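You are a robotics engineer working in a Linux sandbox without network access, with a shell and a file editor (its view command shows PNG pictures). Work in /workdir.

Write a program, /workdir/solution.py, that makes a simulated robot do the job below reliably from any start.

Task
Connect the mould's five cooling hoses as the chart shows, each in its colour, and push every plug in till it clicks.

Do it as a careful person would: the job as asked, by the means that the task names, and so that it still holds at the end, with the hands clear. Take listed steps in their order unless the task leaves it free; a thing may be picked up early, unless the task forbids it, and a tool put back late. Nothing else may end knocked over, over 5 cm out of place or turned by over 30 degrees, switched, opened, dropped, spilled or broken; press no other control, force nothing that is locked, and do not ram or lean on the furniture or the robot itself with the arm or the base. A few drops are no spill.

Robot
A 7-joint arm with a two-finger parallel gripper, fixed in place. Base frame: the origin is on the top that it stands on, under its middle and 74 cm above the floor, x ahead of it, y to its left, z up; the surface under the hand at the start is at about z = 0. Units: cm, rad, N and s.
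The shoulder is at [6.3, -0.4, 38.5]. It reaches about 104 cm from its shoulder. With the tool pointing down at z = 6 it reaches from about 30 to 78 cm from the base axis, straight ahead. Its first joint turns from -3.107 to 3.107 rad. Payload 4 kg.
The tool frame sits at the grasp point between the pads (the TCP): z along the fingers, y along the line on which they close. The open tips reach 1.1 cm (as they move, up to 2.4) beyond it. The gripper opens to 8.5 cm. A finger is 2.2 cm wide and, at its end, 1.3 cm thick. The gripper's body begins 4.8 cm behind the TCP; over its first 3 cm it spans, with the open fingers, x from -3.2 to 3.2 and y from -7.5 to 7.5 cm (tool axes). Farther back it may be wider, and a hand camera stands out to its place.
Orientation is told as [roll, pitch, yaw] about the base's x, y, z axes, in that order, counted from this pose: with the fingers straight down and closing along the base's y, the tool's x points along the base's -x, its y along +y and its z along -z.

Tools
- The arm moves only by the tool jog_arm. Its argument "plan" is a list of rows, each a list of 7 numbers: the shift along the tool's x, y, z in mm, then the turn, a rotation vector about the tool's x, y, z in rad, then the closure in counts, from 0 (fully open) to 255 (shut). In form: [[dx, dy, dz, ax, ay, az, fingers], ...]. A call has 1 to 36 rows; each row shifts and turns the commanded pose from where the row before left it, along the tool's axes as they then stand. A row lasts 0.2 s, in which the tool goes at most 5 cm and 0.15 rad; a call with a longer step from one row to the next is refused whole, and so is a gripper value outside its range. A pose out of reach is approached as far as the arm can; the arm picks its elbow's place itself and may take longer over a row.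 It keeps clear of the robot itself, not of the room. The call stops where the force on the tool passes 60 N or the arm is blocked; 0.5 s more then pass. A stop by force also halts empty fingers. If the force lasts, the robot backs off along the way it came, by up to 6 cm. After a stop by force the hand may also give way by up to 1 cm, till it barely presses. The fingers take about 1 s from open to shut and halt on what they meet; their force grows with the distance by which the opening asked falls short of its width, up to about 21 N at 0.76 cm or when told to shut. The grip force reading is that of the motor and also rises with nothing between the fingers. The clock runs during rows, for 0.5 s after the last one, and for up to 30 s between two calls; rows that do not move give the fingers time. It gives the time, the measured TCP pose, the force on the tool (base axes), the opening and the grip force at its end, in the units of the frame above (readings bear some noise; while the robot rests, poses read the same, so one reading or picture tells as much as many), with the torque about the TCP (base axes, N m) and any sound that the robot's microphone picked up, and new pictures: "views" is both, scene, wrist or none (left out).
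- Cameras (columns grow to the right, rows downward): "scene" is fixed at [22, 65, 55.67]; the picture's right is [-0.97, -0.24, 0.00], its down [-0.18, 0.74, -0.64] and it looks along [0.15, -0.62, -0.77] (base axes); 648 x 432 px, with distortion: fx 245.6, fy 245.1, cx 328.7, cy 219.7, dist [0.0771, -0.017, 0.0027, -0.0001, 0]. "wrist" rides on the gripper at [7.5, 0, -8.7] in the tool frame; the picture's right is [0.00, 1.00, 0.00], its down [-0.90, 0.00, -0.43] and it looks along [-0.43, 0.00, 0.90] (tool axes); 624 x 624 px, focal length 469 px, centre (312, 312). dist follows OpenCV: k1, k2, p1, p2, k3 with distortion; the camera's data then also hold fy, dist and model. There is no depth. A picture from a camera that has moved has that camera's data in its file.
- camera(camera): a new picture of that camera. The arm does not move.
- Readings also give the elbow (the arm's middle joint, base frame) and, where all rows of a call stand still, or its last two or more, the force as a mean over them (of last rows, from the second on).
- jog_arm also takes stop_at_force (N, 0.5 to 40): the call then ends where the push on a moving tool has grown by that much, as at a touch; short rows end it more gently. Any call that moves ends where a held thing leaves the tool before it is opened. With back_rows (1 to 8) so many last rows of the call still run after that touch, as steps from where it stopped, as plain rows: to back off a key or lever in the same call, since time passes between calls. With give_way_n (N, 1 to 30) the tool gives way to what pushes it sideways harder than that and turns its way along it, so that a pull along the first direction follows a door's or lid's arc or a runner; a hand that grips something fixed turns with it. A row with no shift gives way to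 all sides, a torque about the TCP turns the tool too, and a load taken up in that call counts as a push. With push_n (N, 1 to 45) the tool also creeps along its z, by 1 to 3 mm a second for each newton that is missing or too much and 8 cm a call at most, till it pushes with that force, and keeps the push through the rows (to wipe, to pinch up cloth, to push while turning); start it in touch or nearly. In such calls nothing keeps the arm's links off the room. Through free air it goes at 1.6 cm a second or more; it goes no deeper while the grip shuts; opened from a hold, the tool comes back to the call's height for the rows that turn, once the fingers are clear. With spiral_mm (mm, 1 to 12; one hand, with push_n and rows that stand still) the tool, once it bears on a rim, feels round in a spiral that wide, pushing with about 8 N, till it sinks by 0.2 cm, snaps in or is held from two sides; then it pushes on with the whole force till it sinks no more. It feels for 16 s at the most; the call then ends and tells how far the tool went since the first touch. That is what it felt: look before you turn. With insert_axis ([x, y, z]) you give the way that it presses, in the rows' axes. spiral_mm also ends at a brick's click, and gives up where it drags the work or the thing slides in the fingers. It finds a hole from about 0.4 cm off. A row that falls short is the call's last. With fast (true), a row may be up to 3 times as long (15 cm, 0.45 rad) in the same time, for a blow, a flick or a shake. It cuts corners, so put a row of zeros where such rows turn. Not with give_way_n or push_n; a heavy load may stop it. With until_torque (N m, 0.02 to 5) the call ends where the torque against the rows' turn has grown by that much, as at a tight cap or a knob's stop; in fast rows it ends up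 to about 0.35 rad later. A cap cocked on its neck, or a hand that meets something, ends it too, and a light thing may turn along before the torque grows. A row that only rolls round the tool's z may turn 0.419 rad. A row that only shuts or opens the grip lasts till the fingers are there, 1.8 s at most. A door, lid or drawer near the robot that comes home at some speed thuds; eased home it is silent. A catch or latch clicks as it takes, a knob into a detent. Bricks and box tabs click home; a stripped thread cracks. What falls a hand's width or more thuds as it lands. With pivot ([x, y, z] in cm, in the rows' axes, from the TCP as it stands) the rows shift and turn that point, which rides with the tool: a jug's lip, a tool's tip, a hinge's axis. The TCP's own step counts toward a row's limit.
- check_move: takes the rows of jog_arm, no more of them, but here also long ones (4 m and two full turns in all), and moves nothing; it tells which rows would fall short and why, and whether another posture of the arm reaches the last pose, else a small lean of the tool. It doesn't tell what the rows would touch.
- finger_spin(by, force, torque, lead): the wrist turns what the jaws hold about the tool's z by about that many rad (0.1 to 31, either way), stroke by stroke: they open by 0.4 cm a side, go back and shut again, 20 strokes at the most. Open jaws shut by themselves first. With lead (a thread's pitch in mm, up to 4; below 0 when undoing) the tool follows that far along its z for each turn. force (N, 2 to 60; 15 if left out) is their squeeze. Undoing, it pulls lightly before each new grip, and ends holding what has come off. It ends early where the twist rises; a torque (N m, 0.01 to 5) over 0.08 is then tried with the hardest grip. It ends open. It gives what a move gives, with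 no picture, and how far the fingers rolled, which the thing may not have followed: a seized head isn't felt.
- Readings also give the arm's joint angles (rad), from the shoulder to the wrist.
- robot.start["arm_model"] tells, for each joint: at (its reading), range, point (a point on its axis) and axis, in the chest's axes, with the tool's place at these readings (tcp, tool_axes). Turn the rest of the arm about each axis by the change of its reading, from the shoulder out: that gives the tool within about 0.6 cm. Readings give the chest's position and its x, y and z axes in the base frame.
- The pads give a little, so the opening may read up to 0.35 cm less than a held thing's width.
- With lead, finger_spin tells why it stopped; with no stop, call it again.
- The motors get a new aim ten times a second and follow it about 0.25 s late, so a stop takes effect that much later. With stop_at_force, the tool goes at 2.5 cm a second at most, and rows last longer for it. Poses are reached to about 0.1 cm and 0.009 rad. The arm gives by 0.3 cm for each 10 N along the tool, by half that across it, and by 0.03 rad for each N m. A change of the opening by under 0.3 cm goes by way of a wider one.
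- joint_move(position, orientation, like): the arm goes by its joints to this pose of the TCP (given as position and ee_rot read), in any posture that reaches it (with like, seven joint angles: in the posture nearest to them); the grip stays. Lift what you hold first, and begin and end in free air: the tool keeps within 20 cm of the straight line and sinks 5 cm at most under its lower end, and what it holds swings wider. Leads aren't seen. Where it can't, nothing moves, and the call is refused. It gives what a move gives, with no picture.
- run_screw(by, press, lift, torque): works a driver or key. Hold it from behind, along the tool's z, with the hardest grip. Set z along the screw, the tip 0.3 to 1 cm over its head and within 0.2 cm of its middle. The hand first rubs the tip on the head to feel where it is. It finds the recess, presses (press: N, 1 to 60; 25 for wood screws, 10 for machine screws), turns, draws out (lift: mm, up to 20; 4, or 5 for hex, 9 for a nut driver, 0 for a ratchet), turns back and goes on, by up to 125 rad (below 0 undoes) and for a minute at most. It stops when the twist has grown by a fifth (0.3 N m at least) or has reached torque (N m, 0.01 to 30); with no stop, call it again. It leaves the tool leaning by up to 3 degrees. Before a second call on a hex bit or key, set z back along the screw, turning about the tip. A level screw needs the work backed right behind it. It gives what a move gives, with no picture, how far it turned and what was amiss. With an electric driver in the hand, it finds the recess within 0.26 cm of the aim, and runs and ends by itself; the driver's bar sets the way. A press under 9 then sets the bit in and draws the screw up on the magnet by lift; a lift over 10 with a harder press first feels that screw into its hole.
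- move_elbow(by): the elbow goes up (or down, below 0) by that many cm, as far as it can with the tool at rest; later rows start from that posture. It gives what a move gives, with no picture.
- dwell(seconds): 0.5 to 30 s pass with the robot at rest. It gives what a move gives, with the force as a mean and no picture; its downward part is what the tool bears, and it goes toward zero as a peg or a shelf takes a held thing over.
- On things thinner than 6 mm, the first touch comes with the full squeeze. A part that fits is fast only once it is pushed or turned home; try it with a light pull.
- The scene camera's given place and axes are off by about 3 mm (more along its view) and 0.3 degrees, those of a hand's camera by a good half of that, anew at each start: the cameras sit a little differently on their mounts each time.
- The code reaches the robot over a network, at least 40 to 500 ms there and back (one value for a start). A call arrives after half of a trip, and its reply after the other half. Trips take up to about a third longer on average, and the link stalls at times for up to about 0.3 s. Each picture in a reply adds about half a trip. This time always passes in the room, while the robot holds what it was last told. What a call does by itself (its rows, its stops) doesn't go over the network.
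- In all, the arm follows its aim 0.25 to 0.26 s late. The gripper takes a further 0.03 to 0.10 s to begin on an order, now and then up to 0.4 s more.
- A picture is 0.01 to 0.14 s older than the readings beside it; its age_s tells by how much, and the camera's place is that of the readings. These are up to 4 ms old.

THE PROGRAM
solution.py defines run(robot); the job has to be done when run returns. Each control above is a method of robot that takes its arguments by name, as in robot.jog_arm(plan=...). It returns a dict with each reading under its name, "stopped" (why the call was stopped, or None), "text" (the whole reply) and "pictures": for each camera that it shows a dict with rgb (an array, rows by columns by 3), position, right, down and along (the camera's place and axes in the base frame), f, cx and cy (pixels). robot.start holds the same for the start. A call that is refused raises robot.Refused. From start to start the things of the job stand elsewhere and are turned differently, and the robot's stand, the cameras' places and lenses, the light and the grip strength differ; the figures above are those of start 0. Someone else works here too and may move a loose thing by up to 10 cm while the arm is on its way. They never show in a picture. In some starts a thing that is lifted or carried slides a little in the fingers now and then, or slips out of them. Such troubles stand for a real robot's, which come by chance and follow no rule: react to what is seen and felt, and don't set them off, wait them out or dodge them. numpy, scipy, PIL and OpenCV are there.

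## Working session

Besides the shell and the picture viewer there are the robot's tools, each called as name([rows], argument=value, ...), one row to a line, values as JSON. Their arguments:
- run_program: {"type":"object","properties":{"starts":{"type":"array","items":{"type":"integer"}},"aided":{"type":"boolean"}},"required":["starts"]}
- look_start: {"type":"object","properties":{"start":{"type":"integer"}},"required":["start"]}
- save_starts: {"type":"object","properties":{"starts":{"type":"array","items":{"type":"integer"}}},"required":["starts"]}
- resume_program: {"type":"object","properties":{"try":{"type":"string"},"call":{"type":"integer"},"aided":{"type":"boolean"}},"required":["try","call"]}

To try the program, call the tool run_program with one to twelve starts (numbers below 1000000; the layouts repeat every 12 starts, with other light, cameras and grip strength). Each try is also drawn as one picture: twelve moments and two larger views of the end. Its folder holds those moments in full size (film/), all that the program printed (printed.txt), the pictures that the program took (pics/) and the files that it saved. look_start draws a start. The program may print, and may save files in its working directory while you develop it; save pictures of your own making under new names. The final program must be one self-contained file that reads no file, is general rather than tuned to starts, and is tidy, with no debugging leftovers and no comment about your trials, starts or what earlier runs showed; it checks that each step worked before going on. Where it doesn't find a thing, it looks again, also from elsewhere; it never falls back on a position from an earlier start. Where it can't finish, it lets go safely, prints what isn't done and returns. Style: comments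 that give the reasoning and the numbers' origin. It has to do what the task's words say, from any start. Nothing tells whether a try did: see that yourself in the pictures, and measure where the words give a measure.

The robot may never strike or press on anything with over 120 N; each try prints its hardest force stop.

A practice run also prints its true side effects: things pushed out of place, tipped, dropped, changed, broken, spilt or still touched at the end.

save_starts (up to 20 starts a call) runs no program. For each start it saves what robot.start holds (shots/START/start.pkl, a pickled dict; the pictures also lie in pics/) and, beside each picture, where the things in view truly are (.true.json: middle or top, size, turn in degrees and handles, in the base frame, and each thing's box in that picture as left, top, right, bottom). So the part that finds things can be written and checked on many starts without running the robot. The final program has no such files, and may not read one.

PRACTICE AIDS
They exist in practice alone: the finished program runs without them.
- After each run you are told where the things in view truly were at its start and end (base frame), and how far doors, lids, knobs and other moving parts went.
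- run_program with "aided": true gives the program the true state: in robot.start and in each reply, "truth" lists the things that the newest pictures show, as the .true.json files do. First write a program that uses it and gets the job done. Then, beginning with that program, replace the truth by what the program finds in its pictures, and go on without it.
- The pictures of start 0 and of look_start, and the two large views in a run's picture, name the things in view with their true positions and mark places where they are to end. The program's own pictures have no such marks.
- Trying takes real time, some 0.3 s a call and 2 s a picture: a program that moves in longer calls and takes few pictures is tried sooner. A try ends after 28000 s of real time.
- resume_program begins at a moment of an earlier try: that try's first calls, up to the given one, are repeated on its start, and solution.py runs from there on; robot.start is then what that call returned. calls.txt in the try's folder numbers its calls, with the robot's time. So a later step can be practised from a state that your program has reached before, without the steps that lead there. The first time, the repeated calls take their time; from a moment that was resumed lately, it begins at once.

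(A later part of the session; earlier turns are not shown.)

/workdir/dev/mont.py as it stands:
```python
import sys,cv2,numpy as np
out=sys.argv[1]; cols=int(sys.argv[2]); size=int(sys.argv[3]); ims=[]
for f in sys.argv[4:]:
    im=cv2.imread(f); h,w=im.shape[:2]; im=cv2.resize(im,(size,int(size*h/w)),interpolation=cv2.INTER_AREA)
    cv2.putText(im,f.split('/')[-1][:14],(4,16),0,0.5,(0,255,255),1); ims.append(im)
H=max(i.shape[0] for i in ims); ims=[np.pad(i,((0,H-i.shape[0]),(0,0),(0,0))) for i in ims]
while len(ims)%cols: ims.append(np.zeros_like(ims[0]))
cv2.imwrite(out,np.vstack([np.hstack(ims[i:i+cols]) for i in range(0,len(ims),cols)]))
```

run_program(starts=[1,2,3,4,5,6,7,9,10,11], aided=true)

```text
start 1: the program ran to its end; ended at 38 s after 19 calls; force stops 0; side effects: none; picture: runs/009_start1/film.png
truly, at the start (base frame, cm): blue hose middle [23.8, 63.5, 0.5]; hose plug middle [42.3, 77.8, 0.8], turned -151.0 degrees; hose plug middle [5.2, 49.3, 0.8], turned -151.0 degrees; red hose middle [15.7, 47.2, 1.0]; hose plug middle [25.4, 72.5, 1.0], turned -101.0 degrees; hose plug middle [0.8, 24.4, 0.8], turned 46.0 degrees; blue hose middle [19.8, 58.1, 0.8]; hose plug middle [32.3, 78.0, 0.8], turned 38.0 degrees; hose plug middle [6.1, 39.2, 0.8], turned 47.0 degrees; black hose middle [26.1, 48.1, 0.5]; hose plug middle [36.1, 60.0, 0.8], turned 113.0 degrees; hose plug middle [15.9, 36.4, 0.8], turned 47.0 degrees; red hose middle [21.1, 48.5, 0.7]; hose plug middle [41.6, 66.7, 0.8], turned 47.0 degrees; hose plug middle [-0.9, 32.0, 0.8], turned 39.0 degrees
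truly, at the end (base frame, cm): blue hose middle [23.8, 63.5, 0.5]; hose plug middle [42.3, 77.8, 0.8], turned -151.0 degrees; red hose middle [15.7, 47.2, 1.0]; hose plug middle [25.4, 72.5, 1.0], turned -101.0 degrees; hose plug middle [0.8, 24.4, 0.8], turned 46.0 degrees; blue hose middle [19.8, 58.1, 0.8]; hose plug middle [32.3, 78.0, 0.8], turned 38.0 degrees; hose plug middle [6.1, 39.2, 0.8], turned 47.0 degrees; black hose middle [26.1, 48.1, 0.5]; hose plug middle [36.1, 60.0, 0.8], turned 113.0 degrees; hose plug middle [15.9, 36.4, 0.8], turned 47.0 degrees; red hose middle [21.1, 48.5, 0.7]; hose plug middle [41.6, 66.7, 0.8], turned 47.0 degrees; hose chart middle [63.1, 45.4, 13.3], turned -122.0 degrees
stuck [-8.23 44.24 68.  ] no clear posture for the arm
look [24.74 38.77 52.  ] [ 0.54 -0.05 -0.6   2.   -0.04  0.72 -0.28] cpu 0.09
look [11.01 50.41 52.  ] [ 1.31  0.3  -0.59  1.65  0.67  1.18 -1.21] cpu 0.04
look [29.13 71.76 52.  ] [ 1.39  0.81 -0.01  0.73  0.35  1.29 -0.54] cpu 0.09
look [42.85 60.12 52.  ] [ 1.    0.58 -0.03  1.16 -0.05  0.95 -0.17] cpu 0.07
stuck [38.14 48.38 42.  ] no clear posture for the arm
look [22.29 51.33 42.  ] [ 1.14  0.41 -0.05  1.61  0.08  0.95  0.82] cpu 0.11
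look [25.5  38.12 42.  ] [ 1.1   0.1   0.06  2.38  0.41  0.01 -0.13] cpu 0.07
look [29.91 44.87 42.  ] [ 1.46  0.61  0.04  1.49  0.56  1.23 -1.96] cpu 0.10

start 2: the program ran to its end; ended at 42 s after 21 calls; force stops 0; side effects: none; picture: runs/009_start2/film.png
truly, at the start (base frame, cm): blue hose middle [52.5, 45.8, 0.5]; hose plug middle [76.0, 46.8, 0.8], turned 178.0 degrees; hose plug middle [29.0, 45.2, 0.8], turned -167.0 degrees; red hose middle [56.5, 37.5, 0.5]; hose plug middle [83.6, 32.7, 0.8], turned 67.0 degrees; hose plug middle [29.3, 40.2, 0.8], turned 21.0 degrees; blue hose middle [45.4, 34.9, 0.7]; hose plug middle [68.5, 38.9, 0.8], turned -175.0 degrees; hose plug middle [22.3, 31.1, 0.8], turned -14.0 degrees; black hose middle [47.2, 29.4, 0.5]; hose plug middle [62.7, 29.3, 0.8], turned 0.0 degrees; hose plug middle [31.7, 29.4, 0.8], turned 1.0 degrees; red hose middle [55.9, 32.5, 0.7]; hose plug middle [83.3, 30.8, 0.8], turned 80.0 degrees; hose plug middle [28.7, 36.1, 0.8], turned 169.0 degrees
truly, at the end (base frame, cm): blue hose middle [52.5, 45.8, 0.5]; hose plug middle [76.0, 46.8, 0.8], turned 178.0 degrees; hose plug middle [29.0, 45.2, 0.8], turned -167.0 degrees; red hose middle [56.5, 37.5, 0.5]; hose plug middle [83.6, 32.7, 0.8], turned 67.0 degrees; hose plug middle [29.3, 40.2, 0.8], turned 21.0 degrees; blue hose middle [45.4, 34.9, 0.7]; hose plug middle [68.5, 38.9, 0.8], turned -175.0 degrees; hose plug middle [22.3, 31.1, 0.8], turned -14.0 degrees; black hose middle [47.2, 29.4, 0.5]; hose plug middle [62.7, 29.3, 0.8], turned 0.0 degrees; hose plug middle [31.7, 29.4, 0.8], turned 1.0 degrees; red hose middle [55.9, 32.5, 0.7]; hose plug middle [83.3, 30.8, 0.8], turned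 80.0 degrees; hose plug middle [28.7, 36.1, 0.8], turned 169.0 degrees
look [41.16 18.19 68.  ] [ 0.23 -0.15 -0.02  1.56 -0.24  1.35  0.57] cpu 0.07
look [39.18 24.43 52.  ] [ 0.7  -0.03 -0.2   1.98  0.36  0.84 -1.14] cpu 0.11
look [39.25 42.43 52.  ] [ 1.21  0.43 -0.    1.4   0.48  1.31 -1.31] cpu 0.05
look [67.25 42.32 52.  ] [ 0.79  0.87  0.02  0.6   0.39  1.44 -0.75] cpu 0.07
look [67.18 24.32 52.  ] [ 0.44  0.48 -0.02  1.32  0.12  0.89 -0.55] cpu 0.09
stuck [55.17 20.37 42.  ] no clear posture for the arm
look [47.22 34.4  42.  ] [ 0.65  0.39 -0.03  1.65  0.14  0.96  0.43] cpu 0.07
look [39.18 23.43 42.  ] [ 1.12  0.34 -0.    2.09  0.94  0.92 -2.2 ] cpu 0.09
look [47.18 24.4  42.  ] [ 0.88  0.67  0.03  1.38  0.46  1.42 -2.17] cpu 0.07

start 3: the program ran to its end; ended at 38 s after 24 calls; force stops 0; side effects: none; picture: runs/009_start3/film.png
truly, at the start (base frame, cm): blue hose middle [28.1, 44.4, 0.5]; hose plug middle [44.6, 61.1, 0.8], turned -139.0 degrees; hose plug middle [11.3, 27.9, 0.8], turned -124.0 degrees; red hose middle [39.0, 48.6, 0.5]; hose plug middle [59.1, 67.5, 0.8], turned -151.0 degrees; hose plug middle [18.6, 30.2, 0.8], turned -135.0 degrees; blue hose middle [38.0, 29.4, 0.5]; hose plug middle [55.4, 45.2, 0.8], turned 58.0 degrees; hose plug middle [20.3, 13.9, 0.8], turned -87.0 degrees; black hose middle [46.3, 38.2, 1.0]; hose plug middle [54.8, 51.1, 0.8], turned 50.0 degrees; hose plug middle [36.4, 26.3, 0.9], turned -132.0 degrees; red hose middle [45.4, 43.7, 0.5]; hose plug middle [63.8, 64.1, 0.8], turned 123.0 degrees; hose plug middle [26.4, 23.8, 0.8], turned 61.0 degrees
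truly, at the end (base frame, cm): blue hose middle [28.1, 44.4, 0.5]; hose plug middle [44.6, 61.1, 0.8], turned -139.0 degrees; hose plug middle [11.3, 27.9, 0.8], turned -124.0 degrees; red hose middle [39.0, 48.6, 0.5]; hose plug middle [59.1, 67.5, 0.8], turned -151.0 degrees; hose plug middle [18.6, 30.2, 0.8], turned -135.0 degrees; blue hose middle [38.0, 29.4, 0.5]; hose plug middle [55.4, 45.2, 0.8], turned 58.0 degrees; hose plug middle [20.3, 13.9, 0.8], turned -87.0 degrees; black hose middle [46.3, 38.2, 1.0]; hose plug middle [54.8, 51.1, 0.8], turned 50.0 degrees; hose plug middle [36.4, 26.3, 0.9], turned -132.0 degrees; red hose middle [45.4, 43.7, 0.5]; hose plug middle [63.8, 64.1, 0.8], turned 123.0 degrees; hose plug middle [26.4, 23.8, 0.8], turned 61.0 degrees; hose chart middle [85.3, 26.1, 13.3], turned -145.0 degrees
look [16.03 42.05 68.  ] [ 1.19 -0.08  0.02  1.5  -0.18  1.31  0.44] cpu 0.09
look [44.15 29.01 52.  ] [ 0.58  0.07  0.08  1.88 -0.34  0.82  0.44] cpu 0.09
look [31.46 41.79 52.  ] [ 1.19  0.12 -0.01  1.83  0.39  0.87 -0.59] cpu 0.07
look [51.33 61.52 52.  ] [ 1.    0.78 -0.03  0.79  0.26  1.18 -0.26] cpu 0.10
look [64.01 48.75 52.  ] [ 0.62  0.74 -0.03  0.85 -0.18  1.13  0.15] cpu 0.09
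stuck [58.32 37.45 42.  ] no clear posture for the arm
look [42.78 41.75 42.  ] [ 0.7   0.49 -0.02  1.48 -0.02  0.99  1.25] cpu 0.06
look [44.85 28.31 42.  ] [ 0.33  0.27 -0.05  2.16 -1.14  0.35  1.89] cpu 0.07
look [49.82 34.65 42.  ] [ 0.94  0.6  -0.08  1.52 -2.45 -1.08  1.4 ] cpu 0.12

start 4: the program ran to its end; ended at 37 s after 21 calls; force stops 0; side effects: none; picture: runs/009_start4/film.png
truly, at the start (base frame, cm): blue hose middle [19.0, 61.3, 0.5]; hose plug middle [35.5, 78.1, 0.8], turned -139.0 degrees; hose plug middle [2.3, 44.8, 0.8], turned -124.0 degrees; red hose middle [16.8, 53.9, 0.5]; hose plug middle [36.1, 73.5, 0.8], turned -146.0 degrees; hose plug middle [-2.8, 34.6, 0.8], turned -133.0 degrees; blue hose middle [29.4, 55.4, 0.8]; hose plug middle [48.2, 69.3, 0.8], turned 42.0 degrees; hose plug middle [9.8, 42.5, 0.8], turned 39.0 degrees; black hose middle [30.0, 52.9, 0.5]; hose plug middle [38.7, 65.7, 0.8], turned 61.0 degrees; hose plug middle [20.1, 40.9, 0.8], turned 46.0 degrees; red hose middle [26.9, 54.0, 0.5]; hose plug middle [45.1, 74.6, 0.8], turned 55.0 degrees; hose plug middle [8.5, 33.7, 0.8], turned 34.0 degrees; hose chart middle [62.1, 40.9, 13.3], turned -149.0 degrees
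truly, at the end (base frame, cm): blue hose middle [19.0, 61.3, 0.5]; hose plug middle [35.5, 78.1, 0.8], turned -139.0 degrees; hose plug middle [2.3, 44.8, 0.8], turned -124.0 degrees; red hose middle [16.8, 53.9, 0.5]; hose plug middle [36.1, 73.5, 0.8], turned -146.0 degrees; blue hose middle [29.4, 55.4, 0.8]; hose plug middle [48.2, 69.3, 0.8], turned 42.0 degrees; hose plug middle [9.8, 42.5, 0.8], turned 39.0 degrees; black hose middle [30.0, 52.9, 0.5]; hose plug middle [38.7, 65.7, 0.8], turned 61.0 degrees; hose plug middle [20.1, 40.9, 0.8], turned 46.0 degrees; red hose middle [26.9, 54.0, 0.5]; hose plug middle [45.1, 74.6, 0.8], turned 55.0 degrees; hose chart middle [62.1, 40.9, 13.3], turned -149.0 degrees
look [36.4  26.46 68.  ] [ 0.49 -0.14 -0.02  1.57 -0.22  1.33  0.52] cpu 0.13
look [27.89 43.7  52.  ] [ 1.17  0.09 -0.03  1.87  0.1   0.73 -0.5 ] cpu 0.09
look [15.14 56.41 52.  ] [ 1.29  0.46 -0.56  1.43  0.72  1.25 -1.19] cpu 0.05
stuck [34.91 76.24 52.  ] no clear posture for the arm
look [47.66 63.54 52.  ] [ 0.78  0.8  -0.61  0.86  0.5   1.12 -0.49] cpu 0.06
stuck [42.02 52.21 42.  ] no clear posture for the arm
look [26.46 56.43 42.  ] [ 0.81  0.62 -0.61  1.39  0.47  1.1   0.48] cpu 0.06
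look [28.6 43.  42. ] [ 1.09  0.22 -0.01  2.23  1.08  0.11 -0.91] cpu 0.11
look [33.54 49.37 42.  ] [ 1.39  0.75  0.02  1.22  0.54  1.36 -1.91] cpu 0.12

start 5: the program ran to its end; ended at 39 s after 25 calls; force stops 0; side effects: none; picture: runs/009_start5/film.png
truly, at the start (base frame, cm): blue hose middle [26.7, 48.5, 0.5]; hose plug middle [43.1, 65.3, 0.8], turned -139.0 degrees; hose plug middle [10.0, 32.0, 0.8], turned -124.0 degrees; red hose middle [35.0, 39.4, 1.0]; hose plug middle [49.5, 62.7, 0.8], turned 52.0 degrees; hose plug middle [18.7, 17.4, 0.8], turned 48.0 degrees; blue hose middle [40.5, 42.3, 0.7]; hose plug middle [59.3, 56.1, 0.8], turned 87.0 degrees; hose plug middle [19.3, 32.6, 0.8], turned 18.0 degrees; black hose middle [41.0, 39.2, 1.0]; hose plug middle [51.2, 51.0, 0.8], turned 142.0 degrees; hose plug middle [30.8, 27.6, 0.8], turned -44.0 degrees; red hose middle [37.4, 41.2, 0.5]; hose plug middle [56.3, 61.0, 0.8], turned 87.0 degrees; hose plug middle [16.1, 23.9, 0.8], turned 28.0 degrees; hose chart middle [77.6, 39.8, 13.3], turned -117.0 degrees
truly, at the end (base frame, cm): blue hose middle [26.7, 48.5, 0.5]; hose plug middle [43.1, 65.3, 0.8], turned -139.0 degrees; hose plug middle [10.0, 32.0, 0.8], turned -124.0 degrees; red hose middle [35.0, 39.4, 1.0]; hose plug middle [49.5, 62.7, 0.8], turned 52.0 degrees; hose plug middle [18.7, 17.4, 0.8], turned 48.0 degrees; blue hose middle [40.5, 42.3, 0.7]; hose plug middle [59.3, 56.1, 0.8], turned 87.0 degrees; hose plug middle [19.3, 32.6, 0.8], turned 18.0 degrees; black hose middle [41.0, 39.2, 1.0]; hose plug middle [51.2, 51.0, 0.8], turned 142.0 degrees; hose plug middle [30.8, 27.6, 0.8], turned -44.0 degrees; red hose middle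 [37.4, 41.2, 0.5]; hose plug middle [56.3, 61.0, 0.8], turned 87.0 degrees; hose plug middle [16.1, 23.9, 0.8], turned 28.0 degrees; hose chart middle [77.6, 39.8, 13.3], turned -117.0 degrees
look [36.01 26.98 68.  ] [ 0.49 -0.14 -0.03  1.56 -0.23  1.33  0.54] cpu 0.12
look [38.91 30.   52.  ] [ 0.51 -0.01 -0.12  1.97 -0.28  0.78  0.29] cpu 0.10
look [26.14 42.69 52.  ] [ 1.3   0.1  -0.06  1.85  0.45  0.92 -0.77] cpu 0.09
look [45.87 62.55 52.  ] [ 1.09  0.72 -0.02  0.9   0.29  1.15 -0.35] cpu 0.10
look [58.64 49.87 52.  ] [ 0.69  0.64 -0.04  1.05 -0.15  1.02  0.09] cpu 0.09
stuck [53.02 38.53 42.  ] no clear posture for the arm
look [37.45 42.72 42.  ] [ 0.76  0.43 -0.06  1.59  0.02  0.95  1.14] cpu 0.09
look [39.62 29.3  42.  ] [ 0.41  0.18 -0.06  2.29 -1.28  0.29  1.96] cpu 0.12
look [44.55 35.68 42.  ] [ 1.05  0.56 -0.08  1.61 -2.45 -1.09  1.29] cpu 0.13

start 6: the program ran to its end; ended at 51 s after 20 calls; force stops 0; side effects: none; picture: runs/009_start6/film.png
truly, at the start (base frame, cm): blue hose middle [13.8, 48.6, 0.5]; hose plug middle [29.7, 65.9, 0.8], turned -137.0 degrees; hose plug middle [-2.4, 31.5, 0.8], turned -121.0 degrees; red hose middle [12.8, 43.4, 0.5]; hose plug middle [31.9, 63.2, 0.8], turned -150.0 degrees; hose plug middle [-6.7, 24.0, 0.8], turned -132.0 degrees; blue hose middle [17.0, 42.4, 0.5]; hose plug middle [33.5, 59.2, 0.8], turned 62.0 degrees; hose plug middle [0.2, 25.9, 0.8], turned -117.0 degrees; black hose middle [22.4, 41.2, 1.0]; hose plug middle [34.7, 50.4, 0.8], turned 37.0 degrees; hose plug middle [8.4, 34.7, 1.4], turned 137.0 degrees; red hose middle [24.8, 44.4, 0.5]; hose plug middle [42.5, 65.5, 0.8], turned -163.0 degrees; hose plug middle [7.0, 23.4, 0.8], turned -116.0 degrees
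truly, at the end (base frame, cm): blue hose middle [13.8, 48.6, 0.5]; hose plug middle [29.7, 65.9, 0.8], turned -137.0 degrees; red hose middle [12.8, 43.4, 0.5]; hose plug middle [31.9, 63.2, 0.8], turned -150.0 degrees; blue hose middle [17.0, 42.4, 0.5]; hose plug middle [33.5, 59.2, 0.8], turned 62.0 degrees; hose plug middle [0.2, 25.9, 0.8], turned -117.0 degrees; black hose middle [22.4, 41.2, 1.0]; hose plug middle [34.7, 50.4, 0.8], turned 37.0 degrees; hose plug middle [8.4, 34.7, 1.4], turned 137.0 degrees; red hose middle [24.8, 44.4, 0.5]; hose plug middle [42.5, 65.5, 0.8], turned -163.0 degrees; hose plug middle [7.0, 23.4, 0.8], turned -116.0 degrees
look [34.17 29.28 68.  ] [ 0.56 -0.13 -0.04  1.55 -0.23  1.33  0.52] cpu 0.09
look [20.33 32.   52.  ] [ 0.48 -0.31 -0.58  2.15 -0.23  0.8  -0.2 ] cpu 0.08
look [ 7.53 44.65 52.  ] [ 1.34  0.72 -0.08  0.9  -0.11  1.96  2.47] cpu 0.11
look [27.22 64.56 52.  ] [ 1.41  0.61 -0.01  1.1   0.4   1.16 -0.71] cpu 0.10
look [40.02 51.91 52.  ] [ 1.01  0.38  0.01  1.49 -0.04  0.81 -0.22] cpu 0.08
stuck [34.42 40.56 42.  ] no clear posture for the arm
look [18.84 44.72 42.  ] [ 1.14  0.25 -0.08  1.86  0.11  0.87  0.69] cpu 0.10
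stuck [21.04 31.29 42.  ] no clear posture for the arm
look [25.96 37.68 42.  ] [ 1.51  0.49  0.02  1.71  0.55  1.22 -2.13] cpu 0.11

start 7: the program ran to its end; ended at 47 s after 27 calls; force stops 0; side effects: none; picture: runs/009_start7/film.png
truly, at the start (base frame, cm): blue hose middle [23.3, 64.5, 0.5]; hose plug middle [40.4, 80.6, 0.8], turned -142.0 degrees; hose plug middle [5.9, 48.7, 0.8], turned -122.0 degrees; red hose middle [18.7, 47.5, 0.9]; hose plug middle [41.6, 61.4, 1.1], turned 170.0 degrees; hose plug middle [0.0, 27.7, 0.8], turned -42.0 degrees; blue hose middle [20.5, 51.3, 0.8]; hose plug middle [37.6, 67.2, 0.8], turned 64.0 degrees; hose plug middle [1.5, 37.7, 0.8], turned 61.0 degrees; black hose middle [26.5, 47.5, 0.5]; hose plug middle [37.0, 58.8, 0.8], turned -89.0 degrees; hose plug middle [15.7, 36.3, 0.8], turned 46.0 degrees; red hose middle [23.8, 47.9, 0.5]; hose plug middle [41.3, 69.2, 0.8], turned 93.0 degrees; hose plug middle [6.0, 26.9, 0.8], turned 11.0 degrees
truly, at the end (base frame, cm): blue hose middle [23.3, 64.5, 0.5]; hose plug middle [40.4, 80.6, 0.8], turned -142.0 degrees; hose plug middle [5.9, 48.7, 0.8], turned -122.0 degrees; red hose middle [18.7, 47.5, 0.9]; hose plug middle [41.6, 61.4, 1.1], turned 170.0 degrees; hose plug middle [0.0, 27.7, 0.8], turned -42.0 degrees; blue hose middle [20.5, 51.3, 0.8]; hose plug middle [37.6, 67.2, 0.8], turned 64.0 degrees; hose plug middle [1.5, 37.7, 0.8], turned 61.0 degrees; black hose middle [26.5, 47.5, 0.5]; hose plug middle [37.0, 58.8, 0.8], turned -89.0 degrees; hose plug middle [15.7, 36.3, 0.8], turned 46.0 degrees; red hose middle [23.8, 47.9, 0.5]; hose plug middle [41.3, 69.2, 0.8], turned 93.0 degrees; hose plug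 middle [6.0, 26.9, 0.8], turned 11.0 degrees
look [23.66 38.28 68.  ] [ 0.96 -0.1   0.    1.53 -0.2   1.31  0.47] cpu 0.11
look [24.01 38.4  52.  ] [ 1.21 -0.05 -0.07  2.01  0.16  0.75 -0.66] cpu 0.13
look [11.81 51.63 52.  ] [ 1.36  0.37 -0.56  1.55  0.69  1.26 -1.31] cpu 0.04
look [32.39 70.62 52.  ] [ 1.35  0.84 -0.02  0.67  0.38  1.35 -0.62] cpu 0.10
look [44.59 57.38 52.  ] [ 1.    0.55 -0.01  1.21 -0.    0.92 -0.29] cpu 0.09
stuck [38.48 46.31 42.  ] no clear posture for the arm
look [23.11 51.18 42.  ] [ 1.17  0.4  -0.02  1.63  0.09  0.94  0.69] cpu 0.10
look [24.69 37.67 42.  ] [ 1.58  0.27  0.02  2.21 -2.02 -0.73  1.02] cpu 0.13
look [29.89 43.82 42.  ] [ 1.44  0.64  0.02  1.45  0.53  1.31 -2.03] cpu 0.20

start 9: the program ran to its end; ended at 40 s after 23 calls; force stops 0; side effects: none; picture: runs/009_start9/film.png
truly, at the start (base frame, cm): blue hose middle [61.3, -32.3, 0.5]; hose plug middle [79.1, -47.7, 0.8], turned 134.0 degrees; hose plug middle [43.8, -16.6, 0.8], turned 151.0 degrees; red hose middle [46.8, -21.4, 0.5]; hose plug middle [65.6, -41.4, 0.8], turned 118.0 degrees; hose plug middle [28.4, -1.0, 0.8], turned 136.0 degrees; blue hose middle [41.9, -30.3, 0.5]; hose plug middle [61.5, -43.2, 0.8], turned 142.0 degrees; hose plug middle [22.4, -17.1, 0.8], turned 159.0 degrees; black hose middle [48.2, -43.7, 0.5]; hose plug middle [39.1, -31.1, 0.8], turned -59.0 degrees; red hose middle [48.6, -30.6, 0.5]; hose plug middle [69.6, -48.4, 0.8], turned 125.0 degrees; hose plug middle [28.0, -12.4, 0.8], turned 142.0 degrees; hose chart middle [31.5, -72.8, 13.3], turned 138.0 degrees
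truly, at the end (base frame, cm): blue hose middle [61.3, -32.3, 0.5]; hose plug middle [79.1, -47.7, 0.8], turned 134.0 degrees; hose plug middle [43.8, -16.6, 0.8], turned 151.0 degrees; red hose middle [46.8, -21.4, 0.5]; hose plug middle [65.6, -41.4, 0.8], turned 118.0 degrees; hose plug middle [28.4, -1.0, 0.8], turned 136.0 degrees; blue hose middle [41.9, -30.3, 0.5]; hose plug middle [61.5, -43.2, 0.8], turned 142.0 degrees; hose plug middle [22.4, -17.1, 0.8], turned 159.0 degrees; black hose middle [48.2, -43.7, 0.5]; hose plug middle [57.7, -56.1, 0.8], turned -108.0 degrees; hose plug middle [39.1, -31.1, 0.8], turned -59.0 degrees; red hose middle [48.6, -30.6, 0.5]; hose plug middle [69.6, -48.4, 0.8], turned 125.0 degrees; hose plug middle [28.0, -12.4, 0.8], turned 142.0 degrees; hose chart middle [31.5, -72.8, 13.3], turned 138.0 degrees
look [ 30.58 -33.01  68.  ] [-0.77 -0.13 -0.02  1.55  0.2   1.32 -0.48] cpu 0.11
look [ 38.89 -42.16  52.  ] [-1.02  0.21  0.04  1.72 -0.36  0.86  0.48] cpu 0.09
look [ 50.8  -28.66  52.  ] [-0.42  0.2   0.04  1.74  0.31  0.83 -0.41] cpu 0.06
look [ 71.8  -47.19  52.  ] [-0.56  0.94  0.03  0.46  0.17  1.32 -0.13] cpu 0.08
look [ 59.89 -60.68  52.  ] [-0.91  0.95 -0.01  0.43 -0.2   1.34  0.16] cpu 0.08
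stuck [ 48.24 -55.74  42.  ] no clear posture for the arm
look [ 51.51 -39.95  42.  ] [-0.87  0.61 -0.02  1.27 -0.02  1.08  1.31] cpu 0.07
look [ 38.23 -42.91  42.  ] [-1.18  0.37 -0.01  1.99 -1.03  0.41  1.8 ] cpu 0.11
look [ 44.89 -47.45  42.  ] [-0.62  0.68 -0.06  1.36 -2.47 -1.09  1.52] cpu 0.12

start 10: the program ran to its end; ended at 50 s after 26 calls; force stops 0; side effects: none; picture: runs/009_start10/film.png
truly, at the start (base frame, cm): blue hose middle [61.9, 25.0, 0.5]; hose plug middle [85.4, 25.2, 0.8], turned 176.0 degrees; hose plug middle [38.4, 25.2, 0.8], turned -169.0 degrees; red hose middle [43.7, 22.2, 0.5]; hose plug middle [71.2, 21.9, 0.8], turned 166.0 degrees; hose plug middle [16.2, 23.1, 0.8], turned -179.0 degrees; blue hose middle [47.0, 18.0, 0.5]; hose plug middle [70.5, 18.2, 0.8], turned 176.0 degrees; hose plug middle [23.5, 18.2, 0.8], turned -170.0 degrees; black hose middle [59.5, 13.1, 0.5]; hose plug middle [74.9, 14.7, 0.8], turned 9.0 degrees; hose plug middle [44.0, 12.4, 0.8], turned -2.0 degrees; red hose middle [49.5, 11.2, 0.5]; hose plug middle [76.9, 12.8, 0.8], turned 166.0 degrees; hose plug middle [22.0, 11.1, 0.8], turned 176.0 degrees; hose chart middle [83.8, -24.6, 13.3], turned 163.0 degrees
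truly, at the end (base frame, cm): blue hose middle [61.9, 25.0, 0.5]; hose plug middle [85.4, 25.2, 0.8], turned 176.0 degrees; hose plug middle [38.4, 25.2, 0.8], turned -169.0 degrees; red hose middle [43.7, 22.2, 0.5]; hose plug middle [71.2, 21.9, 0.8], turned 166.0 degrees; hose plug middle [16.2, 23.1, 0.8], turned -179.0 degrees; blue hose middle [47.0, 18.0, 0.5]; hose plug middle [70.5, 18.2, 0.8], turned 176.0 degrees; hose plug middle [23.5, 18.2, 0.8], turned -170.0 degrees; black hose middle [59.5, 13.1, 0.5]; hose plug middle [74.9, 14.7, 0.8], turned 9.0 degrees; hose plug middle [44.0, 12.4, 0.8], turned -2.0 degrees; red hose middle [49.5, 11.2, 0.5]; hose plug middle [76.9, 12.8, 0.8], turned 166.0 degrees; hose plug middle [22.0, 11.1, 0.8], turned 176.0 degrees
look [44.87 -3.41 68.  ] [ 0.17 -0.15  0.01  1.57  0.27  1.37 -0.65] cpu 0.08
look [51.5  8.1 52. ] [ 0.23  0.02  0.04  1.94 -0.06  0.73 -0.19] cpu 0.06
look [51.5 26.1 52. ] [ 0.75  0.27 -0.02  1.64  0.47  1.04 -0.94] cpu 0.09
look [79.5 26.1 52. ] [ 0.46  0.89 -0.01  0.56  0.33  1.35 -0.45] cpu 0.11
look [79.5  8.1 52. ] [ 0.09  0.67 -0.01  0.99 -0.09  1.03 -0.1 ] cpu 0.10
stuck [67.5  4.1 42. ] no clear posture for the arm
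look [59.5 18.1 42. ] [ 0.2   0.47 -0.04  1.51  0.07  0.97  0.91] cpu 0.08
look [51.5  7.1 42. ] [ 0.1   0.17  0.03  2.29 -1.03  0.07  1.4 ] cpu 0.12
look [59.5  8.1 42. ] [ 0.45  0.66 -0.07  1.4  -2.52 -1.26  1.23] cpu 0.14

start 11: the program ran to its end; ended at 40 s after 24 calls; force stops 0; side effects: none; picture: runs/009_start11/film.png
truly, at the start (base frame, cm): blue hose middle [56.6, -10.0, 0.5]; hose plug middle [33.0, -10.0, 0.8], turned -4.0 degrees; hose plug middle [80.1, -10.4, 0.8], turned 10.0 degrees; red hose middle [52.4, 3.2, 0.5]; hose plug middle [24.9, 3.4, 0.8], turned -25.0 degrees; hose plug middle [79.8, 3.8, 0.8], turned -3.0 degrees; blue hose middle [46.1, 7.3, 5.9]; hose plug middle [60.5, -7.6, 0.9], turned 57.0 degrees; black hose middle [53.4, 6.4, 0.5]; hose plug middle [37.9, 7.1, 0.8], turned 179.0 degrees; hose plug middle [68.9, 5.5, 0.8], turned 176.0 degrees; red hose middle [45.3, -1.2, 0.5]; hose plug middle [18.6, -6.8, 0.8], turned 2.0 degrees; hose plug middle [72.6, 0.2, 0.8], turned 4.0 degrees
truly, at the end (base frame, cm): blue hose middle [56.6, -10.0, 0.5]; hose plug middle [33.0, -10.0, 0.8], turned -4.0 degrees; hose plug middle [80.1, -10.4, 0.8], turned 10.0 degrees; red hose middle [52.4, 3.2, 0.5]; hose plug middle [24.9, 3.4, 0.8], turned -25.0 degrees; hose plug middle [79.8, 3.8, 0.8], turned -3.0 degrees; blue hose middle [46.1, 7.3, 5.9]; hose plug middle [60.5, -7.6, 0.9], turned 57.0 degrees; black hose middle [53.4, 6.4, 0.5]; hose plug middle [37.9, 7.1, 0.8], turned 179.0 degrees; hose plug middle [68.9, 5.5, 0.8], turned 176.0 degrees; red hose middle [45.3, -1.2, 0.5]; hose plug middle [18.6, -6.8, 0.8], turned 2.0 degrees; hose plug middle [72.6, 0.2, 0.8], turned 4.0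 degrees; hose chart middle [37.5, 36.7, 13.3], turned 5.0 degrees
look [44.85 -3.68 68.  ] [ 0.18 -0.15  0.02  1.57  0.27  1.36 -0.65] cpu 0.09
look [45.36  1.46 52.  ] [ 0.02 -0.15  0.04  2.1  -0.18  0.76  0.09] cpu 0.11
look [45.49 19.46 52.  ] [ 0.72  0.07 -0.03  1.89  0.48  0.99 -0.95] cpu 0.09
look [73.49 19.26 52.  ] [ 0.41  0.62  0.02  1.08  0.31  1.09 -0.47] cpu 0.07
look [73.36  1.26 52.  ] [-0.03  0.5  -0.01  1.28 -0.16  0.92  0.05] cpu 0.06
stuck [61.34 -2.66 42.  ] no clear posture for the arm
look [53.44 11.4  42.  ] [ 0.09  0.32 -0.02  1.76  0.02  0.88  1.05] cpu 0.10
look [45.36  0.46 42.  ] [-0.28  0.06 -0.06  2.44 -1.45  0.22  2.05] cpu 0.13
look [53.36  1.4  42.  ] [ 0.38  0.49 -0.07  1.72 -2.47 -1.1   1.18] cpu 0.09
```

```bash
cd /workdir; python3 dev/mont.py v/m.png 4 480 $(for d in runs/009_start*; do ls $d/pics/*wrist.png | sed -n 2p; done)
```

```text
(no output)
```

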